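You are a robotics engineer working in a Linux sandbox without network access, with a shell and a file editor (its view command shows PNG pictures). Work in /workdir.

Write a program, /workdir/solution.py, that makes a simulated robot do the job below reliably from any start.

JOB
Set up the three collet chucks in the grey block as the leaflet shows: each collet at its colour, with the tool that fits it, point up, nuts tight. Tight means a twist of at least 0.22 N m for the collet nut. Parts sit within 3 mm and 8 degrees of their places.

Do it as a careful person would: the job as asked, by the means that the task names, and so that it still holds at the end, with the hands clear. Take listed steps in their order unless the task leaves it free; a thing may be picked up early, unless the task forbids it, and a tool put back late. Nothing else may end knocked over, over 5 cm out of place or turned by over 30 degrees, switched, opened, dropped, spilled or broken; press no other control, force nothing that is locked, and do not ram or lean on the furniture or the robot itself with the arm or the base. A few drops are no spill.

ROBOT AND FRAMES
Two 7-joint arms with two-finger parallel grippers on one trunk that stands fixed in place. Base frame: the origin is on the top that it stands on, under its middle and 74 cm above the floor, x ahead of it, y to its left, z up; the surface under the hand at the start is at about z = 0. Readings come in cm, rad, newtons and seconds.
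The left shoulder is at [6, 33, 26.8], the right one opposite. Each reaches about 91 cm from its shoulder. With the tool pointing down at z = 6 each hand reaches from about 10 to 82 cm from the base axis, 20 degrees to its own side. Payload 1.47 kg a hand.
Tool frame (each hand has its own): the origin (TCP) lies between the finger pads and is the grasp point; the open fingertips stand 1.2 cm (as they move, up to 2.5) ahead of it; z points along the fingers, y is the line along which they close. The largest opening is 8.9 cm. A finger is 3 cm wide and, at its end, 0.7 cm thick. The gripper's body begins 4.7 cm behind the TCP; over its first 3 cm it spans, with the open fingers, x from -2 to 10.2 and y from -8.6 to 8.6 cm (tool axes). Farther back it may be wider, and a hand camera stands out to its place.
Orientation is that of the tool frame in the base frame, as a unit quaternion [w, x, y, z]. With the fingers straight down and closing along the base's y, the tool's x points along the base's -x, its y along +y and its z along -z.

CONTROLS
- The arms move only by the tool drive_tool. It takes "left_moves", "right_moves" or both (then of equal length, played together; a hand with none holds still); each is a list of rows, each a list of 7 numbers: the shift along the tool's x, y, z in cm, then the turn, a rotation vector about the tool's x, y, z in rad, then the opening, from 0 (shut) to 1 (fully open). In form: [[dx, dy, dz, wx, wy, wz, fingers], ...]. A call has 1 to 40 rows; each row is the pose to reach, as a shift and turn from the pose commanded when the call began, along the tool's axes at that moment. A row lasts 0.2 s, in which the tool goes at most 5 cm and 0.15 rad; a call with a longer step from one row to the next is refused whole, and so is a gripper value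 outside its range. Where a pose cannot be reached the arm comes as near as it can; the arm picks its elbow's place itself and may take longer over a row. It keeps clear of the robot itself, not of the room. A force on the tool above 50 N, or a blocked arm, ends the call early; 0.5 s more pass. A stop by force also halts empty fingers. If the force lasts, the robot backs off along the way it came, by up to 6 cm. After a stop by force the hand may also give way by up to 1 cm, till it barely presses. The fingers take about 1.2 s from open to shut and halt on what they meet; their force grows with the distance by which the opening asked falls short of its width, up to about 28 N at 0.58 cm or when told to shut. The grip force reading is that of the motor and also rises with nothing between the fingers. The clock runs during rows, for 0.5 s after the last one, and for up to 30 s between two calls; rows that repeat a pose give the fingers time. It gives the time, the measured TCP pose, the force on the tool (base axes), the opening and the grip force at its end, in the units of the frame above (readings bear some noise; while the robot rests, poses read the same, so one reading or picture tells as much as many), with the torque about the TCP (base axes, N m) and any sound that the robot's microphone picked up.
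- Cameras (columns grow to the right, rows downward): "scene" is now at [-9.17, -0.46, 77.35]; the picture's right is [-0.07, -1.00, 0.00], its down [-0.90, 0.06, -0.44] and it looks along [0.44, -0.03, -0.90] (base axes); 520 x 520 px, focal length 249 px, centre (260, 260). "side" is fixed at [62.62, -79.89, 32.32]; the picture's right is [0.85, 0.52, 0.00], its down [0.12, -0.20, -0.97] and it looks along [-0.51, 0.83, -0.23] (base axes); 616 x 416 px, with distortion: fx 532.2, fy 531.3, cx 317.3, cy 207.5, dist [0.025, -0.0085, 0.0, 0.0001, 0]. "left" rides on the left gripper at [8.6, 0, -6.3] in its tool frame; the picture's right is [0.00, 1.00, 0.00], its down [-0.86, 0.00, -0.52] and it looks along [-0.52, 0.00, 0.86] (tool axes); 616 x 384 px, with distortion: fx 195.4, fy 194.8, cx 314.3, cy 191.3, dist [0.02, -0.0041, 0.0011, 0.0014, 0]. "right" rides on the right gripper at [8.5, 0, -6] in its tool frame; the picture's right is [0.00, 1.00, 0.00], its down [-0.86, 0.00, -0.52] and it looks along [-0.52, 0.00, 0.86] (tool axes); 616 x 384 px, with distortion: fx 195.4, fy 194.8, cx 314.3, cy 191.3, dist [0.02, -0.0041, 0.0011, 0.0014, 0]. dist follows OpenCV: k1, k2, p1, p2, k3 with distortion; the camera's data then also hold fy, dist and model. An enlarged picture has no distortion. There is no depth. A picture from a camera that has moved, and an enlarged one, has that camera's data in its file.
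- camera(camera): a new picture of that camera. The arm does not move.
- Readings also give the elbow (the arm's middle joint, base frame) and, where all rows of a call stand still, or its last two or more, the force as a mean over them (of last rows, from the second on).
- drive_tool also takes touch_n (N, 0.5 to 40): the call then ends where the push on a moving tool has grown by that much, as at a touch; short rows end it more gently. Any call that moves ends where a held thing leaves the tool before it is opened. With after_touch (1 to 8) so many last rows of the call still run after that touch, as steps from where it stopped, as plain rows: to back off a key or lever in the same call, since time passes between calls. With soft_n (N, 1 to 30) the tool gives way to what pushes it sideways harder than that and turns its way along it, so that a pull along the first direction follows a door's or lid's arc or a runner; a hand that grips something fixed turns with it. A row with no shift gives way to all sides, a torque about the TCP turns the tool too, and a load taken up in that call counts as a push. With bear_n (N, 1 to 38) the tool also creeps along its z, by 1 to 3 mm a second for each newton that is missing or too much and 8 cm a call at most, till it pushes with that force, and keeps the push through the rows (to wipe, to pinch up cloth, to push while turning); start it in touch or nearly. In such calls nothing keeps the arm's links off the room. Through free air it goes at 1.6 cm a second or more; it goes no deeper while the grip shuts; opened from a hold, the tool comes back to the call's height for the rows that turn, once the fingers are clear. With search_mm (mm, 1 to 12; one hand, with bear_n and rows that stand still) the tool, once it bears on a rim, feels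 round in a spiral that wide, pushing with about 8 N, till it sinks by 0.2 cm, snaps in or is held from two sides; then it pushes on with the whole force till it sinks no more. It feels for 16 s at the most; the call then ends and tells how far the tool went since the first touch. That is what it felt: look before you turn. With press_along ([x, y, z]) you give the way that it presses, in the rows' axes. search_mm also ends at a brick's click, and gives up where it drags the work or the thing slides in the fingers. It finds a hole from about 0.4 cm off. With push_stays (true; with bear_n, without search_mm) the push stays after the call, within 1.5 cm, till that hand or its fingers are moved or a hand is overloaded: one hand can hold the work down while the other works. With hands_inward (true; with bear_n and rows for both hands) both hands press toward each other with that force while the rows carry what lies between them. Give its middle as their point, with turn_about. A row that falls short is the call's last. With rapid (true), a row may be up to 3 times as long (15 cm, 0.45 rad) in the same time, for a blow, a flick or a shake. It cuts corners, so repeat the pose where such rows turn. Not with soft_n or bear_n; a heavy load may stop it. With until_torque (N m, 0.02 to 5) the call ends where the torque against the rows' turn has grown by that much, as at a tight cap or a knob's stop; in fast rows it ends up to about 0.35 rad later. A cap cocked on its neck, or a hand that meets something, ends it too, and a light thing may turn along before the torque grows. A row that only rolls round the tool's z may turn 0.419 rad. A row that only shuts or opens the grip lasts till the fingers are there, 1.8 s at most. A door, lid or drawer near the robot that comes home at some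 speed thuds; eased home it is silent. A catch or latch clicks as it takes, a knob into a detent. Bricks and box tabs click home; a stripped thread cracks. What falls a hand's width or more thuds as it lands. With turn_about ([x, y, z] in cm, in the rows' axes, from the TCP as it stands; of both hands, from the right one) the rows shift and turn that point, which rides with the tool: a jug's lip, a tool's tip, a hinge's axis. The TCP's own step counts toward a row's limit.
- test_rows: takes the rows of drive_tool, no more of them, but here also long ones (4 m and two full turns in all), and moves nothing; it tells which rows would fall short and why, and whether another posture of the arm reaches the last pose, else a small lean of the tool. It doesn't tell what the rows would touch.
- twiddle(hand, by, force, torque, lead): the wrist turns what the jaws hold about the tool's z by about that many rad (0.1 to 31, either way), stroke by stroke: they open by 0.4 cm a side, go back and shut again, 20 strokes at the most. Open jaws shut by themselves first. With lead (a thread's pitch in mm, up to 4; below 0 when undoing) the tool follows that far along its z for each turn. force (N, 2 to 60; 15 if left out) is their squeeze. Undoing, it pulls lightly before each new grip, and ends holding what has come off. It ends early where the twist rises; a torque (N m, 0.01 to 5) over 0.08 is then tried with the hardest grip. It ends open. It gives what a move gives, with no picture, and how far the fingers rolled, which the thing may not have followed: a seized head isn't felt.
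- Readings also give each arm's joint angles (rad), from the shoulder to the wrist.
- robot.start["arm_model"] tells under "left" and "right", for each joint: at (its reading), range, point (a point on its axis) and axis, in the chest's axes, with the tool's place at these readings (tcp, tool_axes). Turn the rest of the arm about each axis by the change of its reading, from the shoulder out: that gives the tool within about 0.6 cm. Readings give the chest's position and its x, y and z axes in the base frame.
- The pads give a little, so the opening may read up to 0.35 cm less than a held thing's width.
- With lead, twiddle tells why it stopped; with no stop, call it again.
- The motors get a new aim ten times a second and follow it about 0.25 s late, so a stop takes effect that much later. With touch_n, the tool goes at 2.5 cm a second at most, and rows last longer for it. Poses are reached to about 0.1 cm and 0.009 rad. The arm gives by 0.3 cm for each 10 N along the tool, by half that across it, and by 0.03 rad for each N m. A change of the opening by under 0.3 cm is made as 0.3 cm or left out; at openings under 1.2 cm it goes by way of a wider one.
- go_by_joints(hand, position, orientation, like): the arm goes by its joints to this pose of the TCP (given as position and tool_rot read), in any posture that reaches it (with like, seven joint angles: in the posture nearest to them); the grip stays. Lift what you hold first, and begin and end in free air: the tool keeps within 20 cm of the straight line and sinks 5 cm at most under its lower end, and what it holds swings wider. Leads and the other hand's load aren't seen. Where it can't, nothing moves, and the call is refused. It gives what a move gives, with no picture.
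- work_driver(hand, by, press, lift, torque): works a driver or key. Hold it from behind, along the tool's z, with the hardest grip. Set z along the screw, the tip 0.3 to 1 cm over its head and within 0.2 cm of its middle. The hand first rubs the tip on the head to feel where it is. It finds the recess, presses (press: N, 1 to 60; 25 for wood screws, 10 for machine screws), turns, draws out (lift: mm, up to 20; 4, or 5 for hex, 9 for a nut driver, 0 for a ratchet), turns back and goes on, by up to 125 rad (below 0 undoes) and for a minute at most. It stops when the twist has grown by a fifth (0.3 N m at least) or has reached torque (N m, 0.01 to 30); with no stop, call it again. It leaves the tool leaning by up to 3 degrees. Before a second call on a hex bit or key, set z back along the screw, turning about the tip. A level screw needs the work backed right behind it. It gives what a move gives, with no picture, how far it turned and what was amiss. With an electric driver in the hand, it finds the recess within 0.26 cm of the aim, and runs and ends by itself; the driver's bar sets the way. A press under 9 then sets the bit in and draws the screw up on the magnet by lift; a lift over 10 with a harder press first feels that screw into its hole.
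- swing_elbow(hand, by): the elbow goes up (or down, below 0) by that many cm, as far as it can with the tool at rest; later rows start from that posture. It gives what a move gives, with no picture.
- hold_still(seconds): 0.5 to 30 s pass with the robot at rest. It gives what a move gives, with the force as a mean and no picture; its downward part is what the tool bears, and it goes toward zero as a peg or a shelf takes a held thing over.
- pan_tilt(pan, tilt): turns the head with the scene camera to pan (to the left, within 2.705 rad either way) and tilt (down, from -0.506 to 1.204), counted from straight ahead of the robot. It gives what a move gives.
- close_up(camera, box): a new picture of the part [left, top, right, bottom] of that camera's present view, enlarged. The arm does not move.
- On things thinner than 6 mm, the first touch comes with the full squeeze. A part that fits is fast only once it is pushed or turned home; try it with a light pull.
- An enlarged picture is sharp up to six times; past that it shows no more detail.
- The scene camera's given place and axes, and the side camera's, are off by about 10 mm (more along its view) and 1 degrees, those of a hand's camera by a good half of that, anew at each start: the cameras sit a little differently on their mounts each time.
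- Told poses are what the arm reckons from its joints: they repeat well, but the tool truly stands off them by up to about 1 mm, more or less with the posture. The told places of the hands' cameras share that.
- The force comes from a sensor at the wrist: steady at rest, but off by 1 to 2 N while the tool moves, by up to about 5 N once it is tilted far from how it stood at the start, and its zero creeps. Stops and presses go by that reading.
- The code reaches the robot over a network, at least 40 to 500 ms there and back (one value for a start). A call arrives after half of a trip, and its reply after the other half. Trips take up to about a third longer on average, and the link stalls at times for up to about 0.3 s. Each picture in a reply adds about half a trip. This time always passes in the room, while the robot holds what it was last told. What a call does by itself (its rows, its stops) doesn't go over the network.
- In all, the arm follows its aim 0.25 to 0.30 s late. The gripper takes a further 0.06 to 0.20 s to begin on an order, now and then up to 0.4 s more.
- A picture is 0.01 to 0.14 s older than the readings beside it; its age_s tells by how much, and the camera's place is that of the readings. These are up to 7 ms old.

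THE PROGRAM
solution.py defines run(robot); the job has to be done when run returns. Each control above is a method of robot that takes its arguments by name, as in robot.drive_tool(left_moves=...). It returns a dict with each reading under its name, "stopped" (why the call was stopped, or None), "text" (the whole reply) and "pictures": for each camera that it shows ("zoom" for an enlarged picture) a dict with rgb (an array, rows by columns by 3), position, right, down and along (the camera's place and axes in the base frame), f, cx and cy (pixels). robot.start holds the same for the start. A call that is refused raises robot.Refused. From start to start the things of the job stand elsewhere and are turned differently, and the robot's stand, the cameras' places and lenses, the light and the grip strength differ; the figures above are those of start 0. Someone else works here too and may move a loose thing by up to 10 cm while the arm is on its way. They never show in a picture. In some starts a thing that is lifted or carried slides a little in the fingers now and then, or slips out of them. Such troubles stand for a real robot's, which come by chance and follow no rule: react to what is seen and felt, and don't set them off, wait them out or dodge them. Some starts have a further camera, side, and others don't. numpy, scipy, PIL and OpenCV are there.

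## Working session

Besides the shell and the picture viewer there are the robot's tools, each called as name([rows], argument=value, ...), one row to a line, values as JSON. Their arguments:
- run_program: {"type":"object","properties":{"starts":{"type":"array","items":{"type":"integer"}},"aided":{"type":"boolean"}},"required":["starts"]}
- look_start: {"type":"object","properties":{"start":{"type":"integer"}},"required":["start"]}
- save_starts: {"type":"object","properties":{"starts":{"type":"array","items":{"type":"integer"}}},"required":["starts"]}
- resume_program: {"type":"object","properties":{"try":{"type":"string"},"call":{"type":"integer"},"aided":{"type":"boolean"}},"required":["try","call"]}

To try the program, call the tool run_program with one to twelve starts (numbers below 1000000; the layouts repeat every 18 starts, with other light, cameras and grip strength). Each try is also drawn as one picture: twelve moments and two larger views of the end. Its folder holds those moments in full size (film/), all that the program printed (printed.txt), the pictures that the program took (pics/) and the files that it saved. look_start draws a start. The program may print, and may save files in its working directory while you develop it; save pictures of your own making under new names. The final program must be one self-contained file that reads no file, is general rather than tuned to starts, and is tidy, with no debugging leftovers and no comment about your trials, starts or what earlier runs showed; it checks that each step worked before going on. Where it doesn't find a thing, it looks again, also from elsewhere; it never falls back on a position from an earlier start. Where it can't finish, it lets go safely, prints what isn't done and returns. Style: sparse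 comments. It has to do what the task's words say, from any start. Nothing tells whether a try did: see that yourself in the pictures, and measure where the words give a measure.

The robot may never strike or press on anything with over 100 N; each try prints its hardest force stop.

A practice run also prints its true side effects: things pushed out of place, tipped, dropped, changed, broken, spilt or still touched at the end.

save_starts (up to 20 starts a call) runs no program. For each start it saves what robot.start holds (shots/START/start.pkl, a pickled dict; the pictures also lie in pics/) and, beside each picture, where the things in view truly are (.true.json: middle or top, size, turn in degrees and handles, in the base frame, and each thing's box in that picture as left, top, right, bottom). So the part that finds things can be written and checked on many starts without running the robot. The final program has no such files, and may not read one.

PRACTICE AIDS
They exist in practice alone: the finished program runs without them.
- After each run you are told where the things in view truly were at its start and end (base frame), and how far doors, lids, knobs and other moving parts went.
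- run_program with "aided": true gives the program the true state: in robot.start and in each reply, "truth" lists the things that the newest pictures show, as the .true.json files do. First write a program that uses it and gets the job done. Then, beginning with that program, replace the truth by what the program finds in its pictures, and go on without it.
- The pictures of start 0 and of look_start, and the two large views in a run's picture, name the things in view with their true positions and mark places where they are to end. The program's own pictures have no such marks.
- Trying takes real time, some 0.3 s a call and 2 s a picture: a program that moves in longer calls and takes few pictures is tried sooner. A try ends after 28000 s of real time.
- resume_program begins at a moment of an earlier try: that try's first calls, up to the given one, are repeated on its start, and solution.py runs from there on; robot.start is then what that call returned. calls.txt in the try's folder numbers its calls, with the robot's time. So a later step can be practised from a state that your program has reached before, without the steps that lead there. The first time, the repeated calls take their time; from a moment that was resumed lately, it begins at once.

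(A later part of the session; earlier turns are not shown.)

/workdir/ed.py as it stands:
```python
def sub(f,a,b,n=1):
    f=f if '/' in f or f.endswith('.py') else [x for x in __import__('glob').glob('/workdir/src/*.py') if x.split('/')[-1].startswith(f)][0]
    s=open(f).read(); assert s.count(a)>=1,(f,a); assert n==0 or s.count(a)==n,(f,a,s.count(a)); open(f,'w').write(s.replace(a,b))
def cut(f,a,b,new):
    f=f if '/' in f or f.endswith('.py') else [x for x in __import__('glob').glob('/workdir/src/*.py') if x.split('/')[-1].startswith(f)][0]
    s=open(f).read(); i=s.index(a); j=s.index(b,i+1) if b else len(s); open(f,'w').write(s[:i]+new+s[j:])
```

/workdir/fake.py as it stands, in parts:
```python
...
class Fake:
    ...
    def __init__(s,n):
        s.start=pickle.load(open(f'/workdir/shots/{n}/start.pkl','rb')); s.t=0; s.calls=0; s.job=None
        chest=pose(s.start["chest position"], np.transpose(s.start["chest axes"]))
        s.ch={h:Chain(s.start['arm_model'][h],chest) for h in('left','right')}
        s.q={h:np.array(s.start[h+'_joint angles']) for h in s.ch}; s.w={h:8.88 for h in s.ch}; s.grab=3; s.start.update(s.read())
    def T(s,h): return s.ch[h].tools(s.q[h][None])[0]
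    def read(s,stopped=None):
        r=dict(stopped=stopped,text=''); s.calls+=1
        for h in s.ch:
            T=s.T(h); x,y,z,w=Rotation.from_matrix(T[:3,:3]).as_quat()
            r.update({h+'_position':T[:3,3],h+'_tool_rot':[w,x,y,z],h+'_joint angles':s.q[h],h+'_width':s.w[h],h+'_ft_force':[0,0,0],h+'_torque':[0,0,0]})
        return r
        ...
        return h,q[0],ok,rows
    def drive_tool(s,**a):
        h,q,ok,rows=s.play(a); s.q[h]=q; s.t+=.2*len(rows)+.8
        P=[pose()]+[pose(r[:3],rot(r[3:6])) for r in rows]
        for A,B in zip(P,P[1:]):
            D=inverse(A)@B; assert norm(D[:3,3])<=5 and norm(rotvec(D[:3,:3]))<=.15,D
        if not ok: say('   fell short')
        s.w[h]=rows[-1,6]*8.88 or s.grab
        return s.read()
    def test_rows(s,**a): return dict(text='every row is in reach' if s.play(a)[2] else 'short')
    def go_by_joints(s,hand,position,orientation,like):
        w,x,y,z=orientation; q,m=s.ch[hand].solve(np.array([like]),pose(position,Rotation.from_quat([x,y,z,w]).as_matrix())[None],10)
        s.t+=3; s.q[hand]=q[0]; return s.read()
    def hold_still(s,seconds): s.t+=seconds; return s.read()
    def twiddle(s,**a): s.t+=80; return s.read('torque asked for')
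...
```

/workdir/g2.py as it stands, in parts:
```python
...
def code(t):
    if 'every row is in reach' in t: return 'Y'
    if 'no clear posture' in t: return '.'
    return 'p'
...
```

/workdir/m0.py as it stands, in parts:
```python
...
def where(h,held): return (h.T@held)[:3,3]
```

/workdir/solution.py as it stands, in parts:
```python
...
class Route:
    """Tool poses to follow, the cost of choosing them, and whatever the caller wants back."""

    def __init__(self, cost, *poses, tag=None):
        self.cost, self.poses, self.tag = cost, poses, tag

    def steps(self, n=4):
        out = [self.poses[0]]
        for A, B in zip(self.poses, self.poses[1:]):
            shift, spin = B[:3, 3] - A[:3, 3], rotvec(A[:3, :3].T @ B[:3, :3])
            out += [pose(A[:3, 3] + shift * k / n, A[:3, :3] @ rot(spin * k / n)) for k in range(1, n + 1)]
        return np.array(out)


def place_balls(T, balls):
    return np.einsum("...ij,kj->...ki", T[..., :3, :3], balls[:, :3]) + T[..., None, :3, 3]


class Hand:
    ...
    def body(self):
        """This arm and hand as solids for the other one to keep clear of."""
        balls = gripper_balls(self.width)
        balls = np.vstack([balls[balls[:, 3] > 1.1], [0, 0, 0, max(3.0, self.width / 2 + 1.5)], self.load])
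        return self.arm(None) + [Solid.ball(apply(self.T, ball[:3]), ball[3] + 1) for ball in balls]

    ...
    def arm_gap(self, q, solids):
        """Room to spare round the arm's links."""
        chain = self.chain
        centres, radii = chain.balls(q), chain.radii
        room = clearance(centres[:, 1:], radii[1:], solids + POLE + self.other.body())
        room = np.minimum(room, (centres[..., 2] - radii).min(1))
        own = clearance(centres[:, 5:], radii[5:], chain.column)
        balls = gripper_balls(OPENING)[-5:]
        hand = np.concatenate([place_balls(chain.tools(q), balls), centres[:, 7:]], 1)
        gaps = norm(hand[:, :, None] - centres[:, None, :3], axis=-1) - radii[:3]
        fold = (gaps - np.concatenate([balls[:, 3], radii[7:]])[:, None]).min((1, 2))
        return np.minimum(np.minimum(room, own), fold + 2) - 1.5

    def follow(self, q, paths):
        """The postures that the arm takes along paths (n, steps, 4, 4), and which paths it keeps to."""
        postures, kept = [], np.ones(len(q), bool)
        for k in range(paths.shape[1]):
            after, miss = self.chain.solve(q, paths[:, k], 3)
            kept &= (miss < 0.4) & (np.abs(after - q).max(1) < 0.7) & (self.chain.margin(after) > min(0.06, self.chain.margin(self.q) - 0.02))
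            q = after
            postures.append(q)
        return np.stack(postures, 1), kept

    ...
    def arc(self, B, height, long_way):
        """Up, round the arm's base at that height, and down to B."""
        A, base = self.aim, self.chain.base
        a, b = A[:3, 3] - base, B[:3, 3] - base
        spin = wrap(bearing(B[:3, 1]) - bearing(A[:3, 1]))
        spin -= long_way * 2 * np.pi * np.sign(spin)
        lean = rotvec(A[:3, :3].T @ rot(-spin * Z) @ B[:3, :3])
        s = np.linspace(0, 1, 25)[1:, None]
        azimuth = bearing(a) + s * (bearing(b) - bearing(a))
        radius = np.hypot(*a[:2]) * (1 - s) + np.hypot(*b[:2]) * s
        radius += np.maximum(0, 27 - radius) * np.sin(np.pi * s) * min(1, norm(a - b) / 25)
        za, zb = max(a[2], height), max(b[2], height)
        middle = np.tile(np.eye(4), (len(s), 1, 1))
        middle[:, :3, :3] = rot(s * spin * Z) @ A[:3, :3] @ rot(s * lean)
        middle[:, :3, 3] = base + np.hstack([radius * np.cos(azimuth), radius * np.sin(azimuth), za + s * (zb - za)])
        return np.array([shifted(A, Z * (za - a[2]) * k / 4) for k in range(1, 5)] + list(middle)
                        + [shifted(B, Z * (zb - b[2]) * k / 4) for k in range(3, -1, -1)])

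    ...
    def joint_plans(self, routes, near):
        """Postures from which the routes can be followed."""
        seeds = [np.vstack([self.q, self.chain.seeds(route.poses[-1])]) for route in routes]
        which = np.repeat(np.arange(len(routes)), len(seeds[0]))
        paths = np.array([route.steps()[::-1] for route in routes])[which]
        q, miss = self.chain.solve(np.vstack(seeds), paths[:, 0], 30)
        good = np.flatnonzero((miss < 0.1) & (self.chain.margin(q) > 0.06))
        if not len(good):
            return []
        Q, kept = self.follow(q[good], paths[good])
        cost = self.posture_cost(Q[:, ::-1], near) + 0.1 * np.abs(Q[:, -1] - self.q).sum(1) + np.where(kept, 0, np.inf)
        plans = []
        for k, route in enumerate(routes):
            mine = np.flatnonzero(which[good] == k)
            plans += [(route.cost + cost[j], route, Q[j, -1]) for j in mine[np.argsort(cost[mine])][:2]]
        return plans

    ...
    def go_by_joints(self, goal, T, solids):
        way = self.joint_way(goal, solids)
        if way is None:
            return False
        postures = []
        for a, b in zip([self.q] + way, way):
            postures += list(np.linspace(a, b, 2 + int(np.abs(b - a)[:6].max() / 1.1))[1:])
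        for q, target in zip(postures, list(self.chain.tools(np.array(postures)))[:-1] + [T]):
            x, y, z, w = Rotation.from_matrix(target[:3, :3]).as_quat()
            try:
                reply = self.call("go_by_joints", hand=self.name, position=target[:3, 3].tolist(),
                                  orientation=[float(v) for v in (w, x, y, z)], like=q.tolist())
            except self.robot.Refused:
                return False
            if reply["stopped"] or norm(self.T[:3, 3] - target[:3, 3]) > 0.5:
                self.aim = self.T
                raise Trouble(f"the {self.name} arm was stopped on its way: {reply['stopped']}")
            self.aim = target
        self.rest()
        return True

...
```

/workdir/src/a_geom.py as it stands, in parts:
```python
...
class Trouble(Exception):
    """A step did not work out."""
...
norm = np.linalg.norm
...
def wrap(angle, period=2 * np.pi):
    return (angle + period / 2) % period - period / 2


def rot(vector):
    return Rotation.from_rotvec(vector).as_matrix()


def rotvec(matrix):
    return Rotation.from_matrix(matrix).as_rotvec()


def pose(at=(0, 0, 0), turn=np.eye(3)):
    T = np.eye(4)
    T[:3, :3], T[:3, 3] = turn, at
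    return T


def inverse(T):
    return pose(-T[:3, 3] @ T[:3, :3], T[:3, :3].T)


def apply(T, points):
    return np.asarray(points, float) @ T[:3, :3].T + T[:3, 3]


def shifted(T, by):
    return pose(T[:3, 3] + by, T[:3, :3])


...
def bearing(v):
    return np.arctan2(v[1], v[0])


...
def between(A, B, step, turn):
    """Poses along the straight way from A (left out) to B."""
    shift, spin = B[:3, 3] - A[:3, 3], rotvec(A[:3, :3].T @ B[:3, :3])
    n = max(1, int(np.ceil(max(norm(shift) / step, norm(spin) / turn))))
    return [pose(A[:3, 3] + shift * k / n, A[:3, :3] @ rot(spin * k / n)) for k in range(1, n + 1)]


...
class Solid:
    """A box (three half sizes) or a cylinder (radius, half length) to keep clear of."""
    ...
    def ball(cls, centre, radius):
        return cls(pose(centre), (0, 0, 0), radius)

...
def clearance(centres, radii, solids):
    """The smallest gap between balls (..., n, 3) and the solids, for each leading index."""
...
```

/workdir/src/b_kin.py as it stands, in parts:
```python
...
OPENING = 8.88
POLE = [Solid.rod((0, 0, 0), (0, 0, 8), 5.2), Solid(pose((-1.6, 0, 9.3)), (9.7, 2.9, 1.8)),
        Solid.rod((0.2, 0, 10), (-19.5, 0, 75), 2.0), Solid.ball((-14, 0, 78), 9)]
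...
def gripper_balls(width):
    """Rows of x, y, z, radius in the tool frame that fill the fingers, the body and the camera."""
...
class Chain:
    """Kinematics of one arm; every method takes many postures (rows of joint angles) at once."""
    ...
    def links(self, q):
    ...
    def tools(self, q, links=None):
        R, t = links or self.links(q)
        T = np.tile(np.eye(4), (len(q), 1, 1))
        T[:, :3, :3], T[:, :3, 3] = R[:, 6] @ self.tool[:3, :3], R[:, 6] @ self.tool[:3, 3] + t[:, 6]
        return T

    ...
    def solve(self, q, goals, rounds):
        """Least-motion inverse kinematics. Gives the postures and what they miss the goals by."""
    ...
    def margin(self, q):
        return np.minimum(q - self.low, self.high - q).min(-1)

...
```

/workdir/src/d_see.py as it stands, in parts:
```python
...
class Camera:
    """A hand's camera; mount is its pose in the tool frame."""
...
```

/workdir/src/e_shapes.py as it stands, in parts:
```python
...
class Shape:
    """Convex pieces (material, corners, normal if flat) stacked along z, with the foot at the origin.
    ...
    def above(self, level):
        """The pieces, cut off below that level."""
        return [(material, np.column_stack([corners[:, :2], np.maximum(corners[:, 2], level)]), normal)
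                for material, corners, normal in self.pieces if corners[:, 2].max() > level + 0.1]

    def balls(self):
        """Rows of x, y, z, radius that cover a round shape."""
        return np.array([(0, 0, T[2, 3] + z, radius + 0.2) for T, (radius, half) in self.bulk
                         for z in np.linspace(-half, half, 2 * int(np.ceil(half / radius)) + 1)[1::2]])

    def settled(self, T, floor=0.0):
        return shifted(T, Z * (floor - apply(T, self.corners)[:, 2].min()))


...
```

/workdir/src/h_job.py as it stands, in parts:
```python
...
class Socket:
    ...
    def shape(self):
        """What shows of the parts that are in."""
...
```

```bash
cd /workdir && mkdir -p old && cp -r src old/src_ctx5 && cat > src/c_hand.py <<'EOF'


# ---------------------------------------------------------------- planning an arm's moves

EMPTY = np.zeros((0, 4))
Stance = namedtuple("Stance", "T q width load")  # load: balls that cover what is held, in the tool frame
Plan = namedtuple("Plan", "cost route way q")  # way: the poses that lead to the route (None: by joints); q: the posture there


class Route:
    """Tool poses to follow, the cost of choosing them, and whatever the caller wants back."""

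    def __init__(self, cost, *poses, tag=None):
        self.cost, self.poses, self.tag = cost, poses, tag

    def dearer(self, by):
        return Route(self.cost + by, *self.poses, tag=self.tag)

    def steps(self, n=4):
        out = [self.poses[0]]
        for A, B in zip(self.poses, self.poses[1:]):
            shift, spin = B[:3, 3] - A[:3, 3], rotvec(A[:3, :3].T @ B[:3, :3])
            out += [pose(A[:3, 3] + shift * k / n, A[:3, :3] @ rot(spin * k / n)) for k in range(1, n + 1)]
        return np.array(out)


def place_balls(T, balls):
    return np.einsum("...ij,kj->...ki", T[..., :3, :3], balls[:, :3]) + T[..., None, :3, 3]


def lowest_point(T, width, load=EMPTY):
    balls = np.vstack([gripper_balls(width), load])
    return (place_balls(T, balls)[..., 2] - balls[:, 3]).min(-1)


def hand_gap(T, solids, width, load=EMPTY):
    """Room to spare round a hand at poses T; the bulky parts ask for more than the fingertips."""
    balls = gripper_balls(width)
    balls[:, 3] += np.where(balls[:, 3] < 0.6, 0, np.where(balls[:, 3] < 1.5, 0.2, 0.5))
    balls = np.vstack([balls, load])
    centres = place_balls(T, balls)
    return np.minimum(clearance(centres, balls[:, 3], solids), (centres[..., 2] - balls[:, 3]).min(-1))


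class Planner:
    """Finds ways from a stance to routes. solids are avoided on the way there, near along the route itself."""

    def __init__(self, hand, stance, solids, near):
        self.chain, self.stance, self.solids, self.near = hand.chain, stance, solids, near
        self.robot_parts = POLE + hand.other.body()

    def gap(self, T):
        return hand_gap(T, self.solids, self.stance.width, self.stance.load)

    def self_gap(self, T, width):
        balls = gripper_balls(width)
        return clearance(place_balls(T, balls), balls[:, 3], self.chain.column + self.robot_parts)

    def arm_gap(self, q, solids):
        """Room to spare round the arm's links."""
        chain = self.chain
        centres, radii = chain.balls(q), chain.radii
        room = clearance(centres[:, 1:], radii[1:], solids + self.robot_parts)
        room = np.minimum(room, (centres[..., 2] - radii).min(1))
        own = clearance(centres[:, 5:], radii[5:], chain.column)
        balls = gripper_balls(OPENING)[-5:]
        hand = np.concatenate([place_balls(chain.tools(q), balls), centres[:, 7:]], 1)
        gaps = norm(hand[:, :, None] - centres[:, None, :3], axis=-1) - radii[:3]
        fold = (gaps - np.concatenate([balls[:, 3], radii[7:]])[:, None]).min((1, 2))
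        return np.minimum(np.minimum(room, own), fold + 2) - 1.5

    def follow(self, q, paths):
        """The postures that the arm takes along paths (n, steps, 4, 4), and which paths it keeps to."""
        postures, kept = [], np.ones(len(q), bool)
        least = min(0.06, self.chain.margin(self.stance.q) - 0.02)
        for k in range(paths.shape[1]):
            after, miss = self.chain.solve(q, paths[:, k], 3)
            kept &= (miss < 0.4) & (np.abs(after - q).max(1) < 0.7) & (self.chain.margin(after) > least)
            q = after
            postures.append(q)
        return np.stack(postures, 1), kept

    def posture_cost(self, Q):
        """Cost of postures (n, steps, 7) along routes; infinite where the arm has no room."""
        gap = self.arm_gap(Q.reshape(-1, 7), self.near).reshape(Q.shape[:2]).min(1)
        elbow = self.chain.balls(Q[:, -1])[:, 3, 2]
        return (np.where(gap > 0, 0.2 * np.maximum(0, 4 - gap), np.inf) + 0.02 * np.maximum(0, 50 - elbow)
                + 4 * np.maximum(0, 0.5 - self.chain.margin(Q).min(1))
                + 2 * np.maximum(0, 0.5 - np.abs(Q[..., 5]).min(1)) + 4 * (Q[:, -1, 5] < 0))

    def arc(self, B, height, long_way):
        """Up, round the arm's base at that height, and down to B."""
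        A, base = self.stance.T, self.chain.base
        a, b = A[:3, 3] - base, B[:3, 3] - base
        spin = wrap(bearing(B[:3, 1]) - bearing(A[:3, 1]))
        spin -= long_way * 2 * np.pi * np.sign(spin)
        lean = rotvec(A[:3, :3].T @ rot(-spin * Z) @ B[:3, :3])
        s = np.linspace(0, 1, 25)[1:, None]
        azimuth = bearing(a) + s * (bearing(b) - bearing(a))
        radius = np.hypot(*a[:2]) * (1 - s) + np.hypot(*b[:2]) * s
        radius += np.maximum(0, 27 - radius) * np.sin(np.pi * s) * min(1, norm(a - b) / 25)
        za, zb = max(a[2], height), max(b[2], height)
        middle = np.tile(np.eye(4), (len(s), 1, 1))
        middle[:, :3, :3] = rot(s * spin * Z) @ A[:3, :3] @ rot(s * lean)
        middle[:, :3, 3] = base + np.hstack([radius * np.cos(azimuth), radius * np.sin(azimuth), za + s * (zb - za)])
        return np.array([shifted(A, Z * (za - a[2]) * k / 4) for k in range(1, 5)] + list(middle)
                        + [shifted(B, Z * (zb - b[2]) * k / 4) for k in range(3, -1, -1)])

    def straight_plans(self, routes):
        """Ways to the routes that keep the arm's posture."""
        start, tried = self.stance, []
        here = self.gap(start.T), self.self_gap(start.T, start.width), self.arm_gap(start.q[None], self.solids)[0]
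        for route, long_way in itertools.product(routes, (0, 1)):
            B = route.poses[0]
            least = min(1.5, here[0], self.gap(B)) - 0.1
            for rise in (0, 3, 6, 10, 15, 22, 30):
                path = self.arc(B, min(start.T[2, 3], B[2, 3]) + rise, long_way)
                gap = self.gap(path)
                if gap.min() > least and gap[8:24].min() > min(1.5, 0.3 * norm(B - start.T)):
                    tried.append((route, path, 0.01 * rise))
                    break
        if not tried:
            return []
        paths = np.array([np.concatenate([path, route.steps()]) for route, path, _ in tried])
        Q, kept = self.follow(np.tile(start.q, (len(tried), 1)), paths)
        plans = []
        for k in np.flatnonzero(kept):
            route, path, cost = tried[k]
            transit = Q[k, :len(path)]
            if (self.arm_gap(transit, self.solids).min() > min(0, here[2] - 0.3)
                    and self.self_gap(path, start.width).min() > min(1.2, here[1] - 0.3)):
                cost += route.cost + self.posture_cost(Q[k, None, len(path):])[0] + 0.1 * np.abs(np.diff(transit, axis=0)).sum()
                plans.append(Plan(cost, route, path, transit[-1]))
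        return plans

    def joint_plans(self, routes):
        """Postures from which the routes can be followed."""
        start = self.stance.q
        seeds = [np.vstack([start, self.chain.seeds(route.poses[-1])]) for route in routes]
        which = np.repeat(np.arange(len(routes)), len(seeds[0]))
        paths = np.array([route.steps()[::-1] for route in routes])[which]
        q, miss = self.chain.solve(np.vstack(seeds), paths[:, 0], 30)
        good = np.flatnonzero((miss < 0.1) & (self.chain.margin(q) > 0.06))
        if not len(good):
            return []
        Q, kept = self.follow(q[good], paths[good])
        cost = self.posture_cost(Q[:, ::-1]) + 0.1 * np.abs(Q[:, -1] - start).sum(1) + np.where(kept, 0.3, np.inf)
        plans = []
        for k, route in enumerate(routes):
            mine, taken = np.flatnonzero(which[good] == k), []
            for j in mine[np.argsort(cost[mine])]:
                if len(taken) < 2 and all(norm(Q[j, -1] - other) > 0.6 for other in taken):
                    taken.append(Q[j, -1])
                    plans.append(Plan(route.cost + cost[j], route, None, Q[j, -1]))
        return plans

    def joint_way(self, goal):
        """Postures that lead to the goal posture through free air."""
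        def gap(q):
            T = self.chain.tools(q)
            return np.min([self.gap(T) - 1.5, self.self_gap(T, self.stance.width) - 2.2, self.arm_gap(q, self.solids)], 0)

        def free(a, b):
            way = np.linspace(a, b, 3 + int(np.abs(b - a).max() / 0.07))
            leeway = [min(0, g) - 0.3 + 4 * np.abs(way - end).max(1) for g, end in zip(end_gaps, ends)]
            return (gap(way) > np.minimum(0.5, np.minimum(*leeway))).all()

        start = self.stance.q
        ends = np.array([start, goal])
        end_gaps = gap(ends)
        if free(start, goal):
            return [goal]
        for rise in (6, 14, 24):
            a, b = self.chain.solve(ends, np.array([shifted(T, Z * rise) for T in self.chain.tools(ends)]), 15)[0]
            if free(a, b) and free(start, a) and free(b, goal):
                return [a, b, goal]
        rng = np.random.default_rng(0)
        for spread in (0.3, 0.6, 1.0, 1.4):
            vias = start + rng.uniform(0.2, 0.8, (80, 1)) * (goal - start) + rng.normal(0, spread, (80, 7))
            vias = vias[self.chain.margin(vias) > 0.15]
            vias = vias[gap(vias) > 2] if len(vias) else vias
            for via in sorted(vias, key=lambda v: norm(v - start) + norm(v - goal))[:15]:
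                if free(start, via) and free(via, goal):
                    return [via, goal]
        return None

    def screen(self, routes, width):
        """The routes on which the hand, opened that wide, has room; the cheapest first."""
        if not routes:
            return []
        steps = np.array([route.steps(2) for route in routes])
        room, own = hand_gap(steps, self.near, width).min(1), self.self_gap(steps, width).min(1)
        return sorted([route.dearer(1.5 * max(0, 0.8 - r) + 1.5 * max(0, 3.2 - o))
                       for route, r, o in zip(routes, room, own) if r > 0.08 and o > 1.6], key=lambda route: route.cost)

    def plans(self, routes, sequel=None, batch=16):
        """Plans for screened routes, the cheapest first. sequel(plan) is the cost of what has to follow a plan."""
        fresh, rated, loaded = [], [], len(self.stance.load)
        for spent in itertools.count():
            fresh.sort(key=lambda plan: plan.cost)
            rated.sort(key=lambda plan: plan.cost)
            hopes = [routes[0].cost + 1.5 if routes else np.inf, fresh[0].cost if fresh else np.inf,
                     rated[0].cost - 0.3 - 0.1 * spent if rated else np.inf]
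            if min(hopes) == np.inf:
                return
            if hopes[2] == min(hopes):
                yield rated.pop(0)
            elif hopes[1] == min(hopes):
                plan = fresh.pop(0)
                rated.append(plan._replace(cost=plan.cost + (sequel(plan) if sequel else 0)))
            else:
                first, routes = routes[:batch], routes[batch:]
                fresh += self.straight_plans(first) if loaded else self.straight_plans(first[:6]) + self.joint_plans(first)


def paced(start, path, step=3.5, turn=0.13):
    """Rows of an even pace along a path, starting gently and ending at rest."""
    fine = [T for A, B in zip([start] + list(path), path) for T in between(A, B, step / 4, turn / 4)]
    rows, last = [], start
    for T, following in zip(fine, fine[1:]):
        off = inverse(last) @ following
        ease = min(1.0, 0.4 + 0.3 * len(rows))
        if norm(off[:3, 3]) > ease * step or norm(rotvec(off[:3, :3])) > ease * turn:
            rows.append(T)
            last = T
    return rows + [path[-1]] * 3


# ---------------------------------------------------------------- moving a hand

class Lost(Trouble):
    """A part has left the fingers."""

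    def __init__(self, thing):
        super().__init__(f"the {thing.shape.name} slipped out of the fingers")
        self.thing = thing


class Hand:
    """One arm. aim is its commanded pose; held is the thing in its fingers, at pose grip in the tool frame."""

    def __init__(self, robot, name, readings):
        start = robot.start
        self.robot, self.name, self.readings = robot, name, readings
        self.chain = Chain(start["arm_model"][name], pose(start["chest position"], np.transpose(start["chest axes"])))
        self.other, self.held, self.grip, self.grasp = None, None, None, 0.0
        self.aim, self.opening = self.T, min(1.0, self.width / OPENING)
        self.camera = Camera(self)

    @property
    def T(self):
        w, x, y, z = self.readings[self.name + "_tool_rot"]
        return pose(self.readings[self.name + "_position"], Rotation.from_quat([x, y, z, w]).as_matrix())

    q = property(lambda self: np.array(self.readings[self.name + "_joint angles"], float))
    width = property(lambda self: self.readings[self.name + "_width"])
    load = property(lambda self: self.held.shape.balls(self.grip) if self.held else EMPTY)
    stance = property(lambda self: Stance(self.aim, self.q, self.width, self.load))

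    def call(self, control, /, **arguments):
        reply = getattr(self.robot, control)(**arguments)
        self.readings.update(reply)
        if self.held:
            self.held.T = self.T @ self.grip
            if "left the tool" in (reply["stopped"] or ""):
                self.aim = self.T
                self.readings.update(self.robot.drive_tool(**{self.name + "_moves": self.rows([self.aim] * 4)}))
            if self.width < 0.5 * self.grasp:
                self.aim = self.T
                raise Lost(self.disown())
        return reply

    def hold(self, thing, grip):
        self.held, self.grip, self.grasp = thing, grip, self.width
        thing.T, thing.holder = self.T @ grip, self

    def disown(self):
        thing, self.held = self.held, None
        thing.holder = None
        return thing

    def rows(self, poses):
        back = inverse(self.aim)
        return [[*map(float, D[:3, 3]), *map(float, rotvec(D[:3, :3])), float(self.opening)]
                for D in (back @ T for T in poses)]

    def drive(self, poses, **options):
        """Plays the poses as rows. Tells whether the hand got to the last one."""
        while poses:
            count = next((k for k, T in enumerate(poses[:40])
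                          if k and norm(rotvec(self.aim[:3, :3].T @ T[:3, :3])) > 2.4), 40)
            part, poses = poses[:count], poses[count:]
            reply = self.call("drive_tool", **{self.name + "_moves": self.rows(part)}, **options)
            off = inverse(part[-1]) @ self.T
            arrived = not reply["stopped"] and norm(off[:3, 3]) < 0.6 and norm(rotvec(off[:3, :3])) < 0.05
            exact = arrived and norm(off[:3, 3]) < 0.15 and "bear_n" not in options
            self.aim = part[-1] @ pose(0.2 * off[:3, 3], rot(0.2 * rotvec(off[:3, :3]))) if exact else self.T
            if not arrived:
                return False
        return True

    def feel(self, *goals, step=0.45, touch=4.0):
        """Goes from goal to goal until the hand touches something. Tells whether it got all the way."""
        poses = [T for A, B in zip((self.aim,) + goals, goals) for T in between(A, B, step, 0.05)]
        return self.drive(poses + [goals[-1]] * 2, touch_n=touch)

    def set_gap(self, width):
        self.opening = float(np.clip(width / OPENING, 0, 1))
        self.drive([self.aim] * 3)

    def rest(self, seconds=0.5):
        self.call("hold_still", seconds=seconds)

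    def test(self, poses):
        keep = np.unique(np.linspace(0, len(poses) - 1, min(len(poses), 20)).round().astype(int))
        return self.robot.test_rows(**{self.name + "_moves": self.rows([poses[k] for k in keep])})["text"]

    def in_reach(self, poses):
        return not poses or "every row is in reach" in self.test(poses)

    def arm(self, links=8):
        centres = self.chain.balls(self.q[None])[0]
        return self.chain.column + [Solid.ball(c, r + 1) for c, r in zip(centres[:links], self.chain.radii)]

    def body(self):
        """This arm and hand as solids for the other one to keep clear of."""
        balls = gripper_balls(self.width)
        balls = np.vstack([balls[balls[:, 3] > 1.1], [0, 0, 0, max(3.0, self.width / 2 + 1.5)]])
        return self.arm(None) + [Solid.ball(apply(self.T, ball[:3]), ball[3] + 1) for ball in balls]

    def go_by_joints(self, way, goal):
        postures = [q for a, b in zip([self.q] + way, way) for q in np.linspace(a, b, 2 + int(np.abs(b - a)[:6].max() / 1.1))[1:]]
        for q, target in zip(postures, list(self.chain.tools(np.array(postures)))[:-1] + [goal]):
            x, y, z, w = Rotation.from_matrix(target[:3, :3]).as_quat()
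            try:
                reply = self.call("go_by_joints", hand=self.name, position=target[:3, 3].tolist(),
                                  orientation=[float(v) for v in (w, x, y, z)], like=q.tolist())
            except self.robot.Refused:
                return False
            if reply["stopped"] or norm(self.T[:3, 3] - target[:3, 3]) > 0.5:
                self.aim = self.T
                raise Trouble(f"the {self.name} arm was stopped on its way")
            self.aim = target
        self.rest()
        return True

    def carry_out(self, plan, planner):
        """Tells whether the hand has come to the start of the plan's route and can follow it."""
        first, *rest = plan.route.poses
        if plan.way is not None:
            return self.in_reach([*plan.way, *rest]) and self.drive(paced(self.aim, plan.way))
        if rest and "no clear posture" in self.test(rest[-1:]):
            return False
        way = planner.joint_way(plan.q)
        return bool(way) and self.go_by_joints(way, first) and self.in_reach(rest)

    def go(self, routes, solids, near=None, width=None, sequel=None):
        """Moves to the first pose of the best route that can be followed with that opening. Gives the route, or None."""
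        for _ in range(5):
            origin = self.stance
            planner = Planner(self, origin, solids, solids if near is None else near)
            screened = planner.screen(routes, width or self.width)[:160]
            for plan in itertools.islice(planner.plans(screened, sequel), 40):
                if self.carry_out(plan, planner):
                    return plan.route
                if plan.way is None:
                    routes = [route for route in routes if route.poses[0] is not plan.route.poses[0]]
                if np.abs(self.q - origin.q).max() > 0.02:
                    break
            else:
                break
        return None
EOF
python3 - <<'EOF'
from ed import *
cut('e_','    def balls(self):','    def settled','''    def balls(self, T):
        """Rows of x, y, z, radius that cover a round shape at pose T."""
        return np.array([(*apply(T @ part, z * Z), radius + 0.2) for part, (radius, half) in self.bulk
                         for z in np.linspace(-half, half, 2 * int(np.ceil(half / radius)) + 1)[1::2]])

    def cut(self, level):
        """What shows of a round shape that is sunk up to that level."""
        return Shape(self.name, self.key, self.above(level)) if level > 0 else self

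''')
EOF
```

```text
(no output)
```

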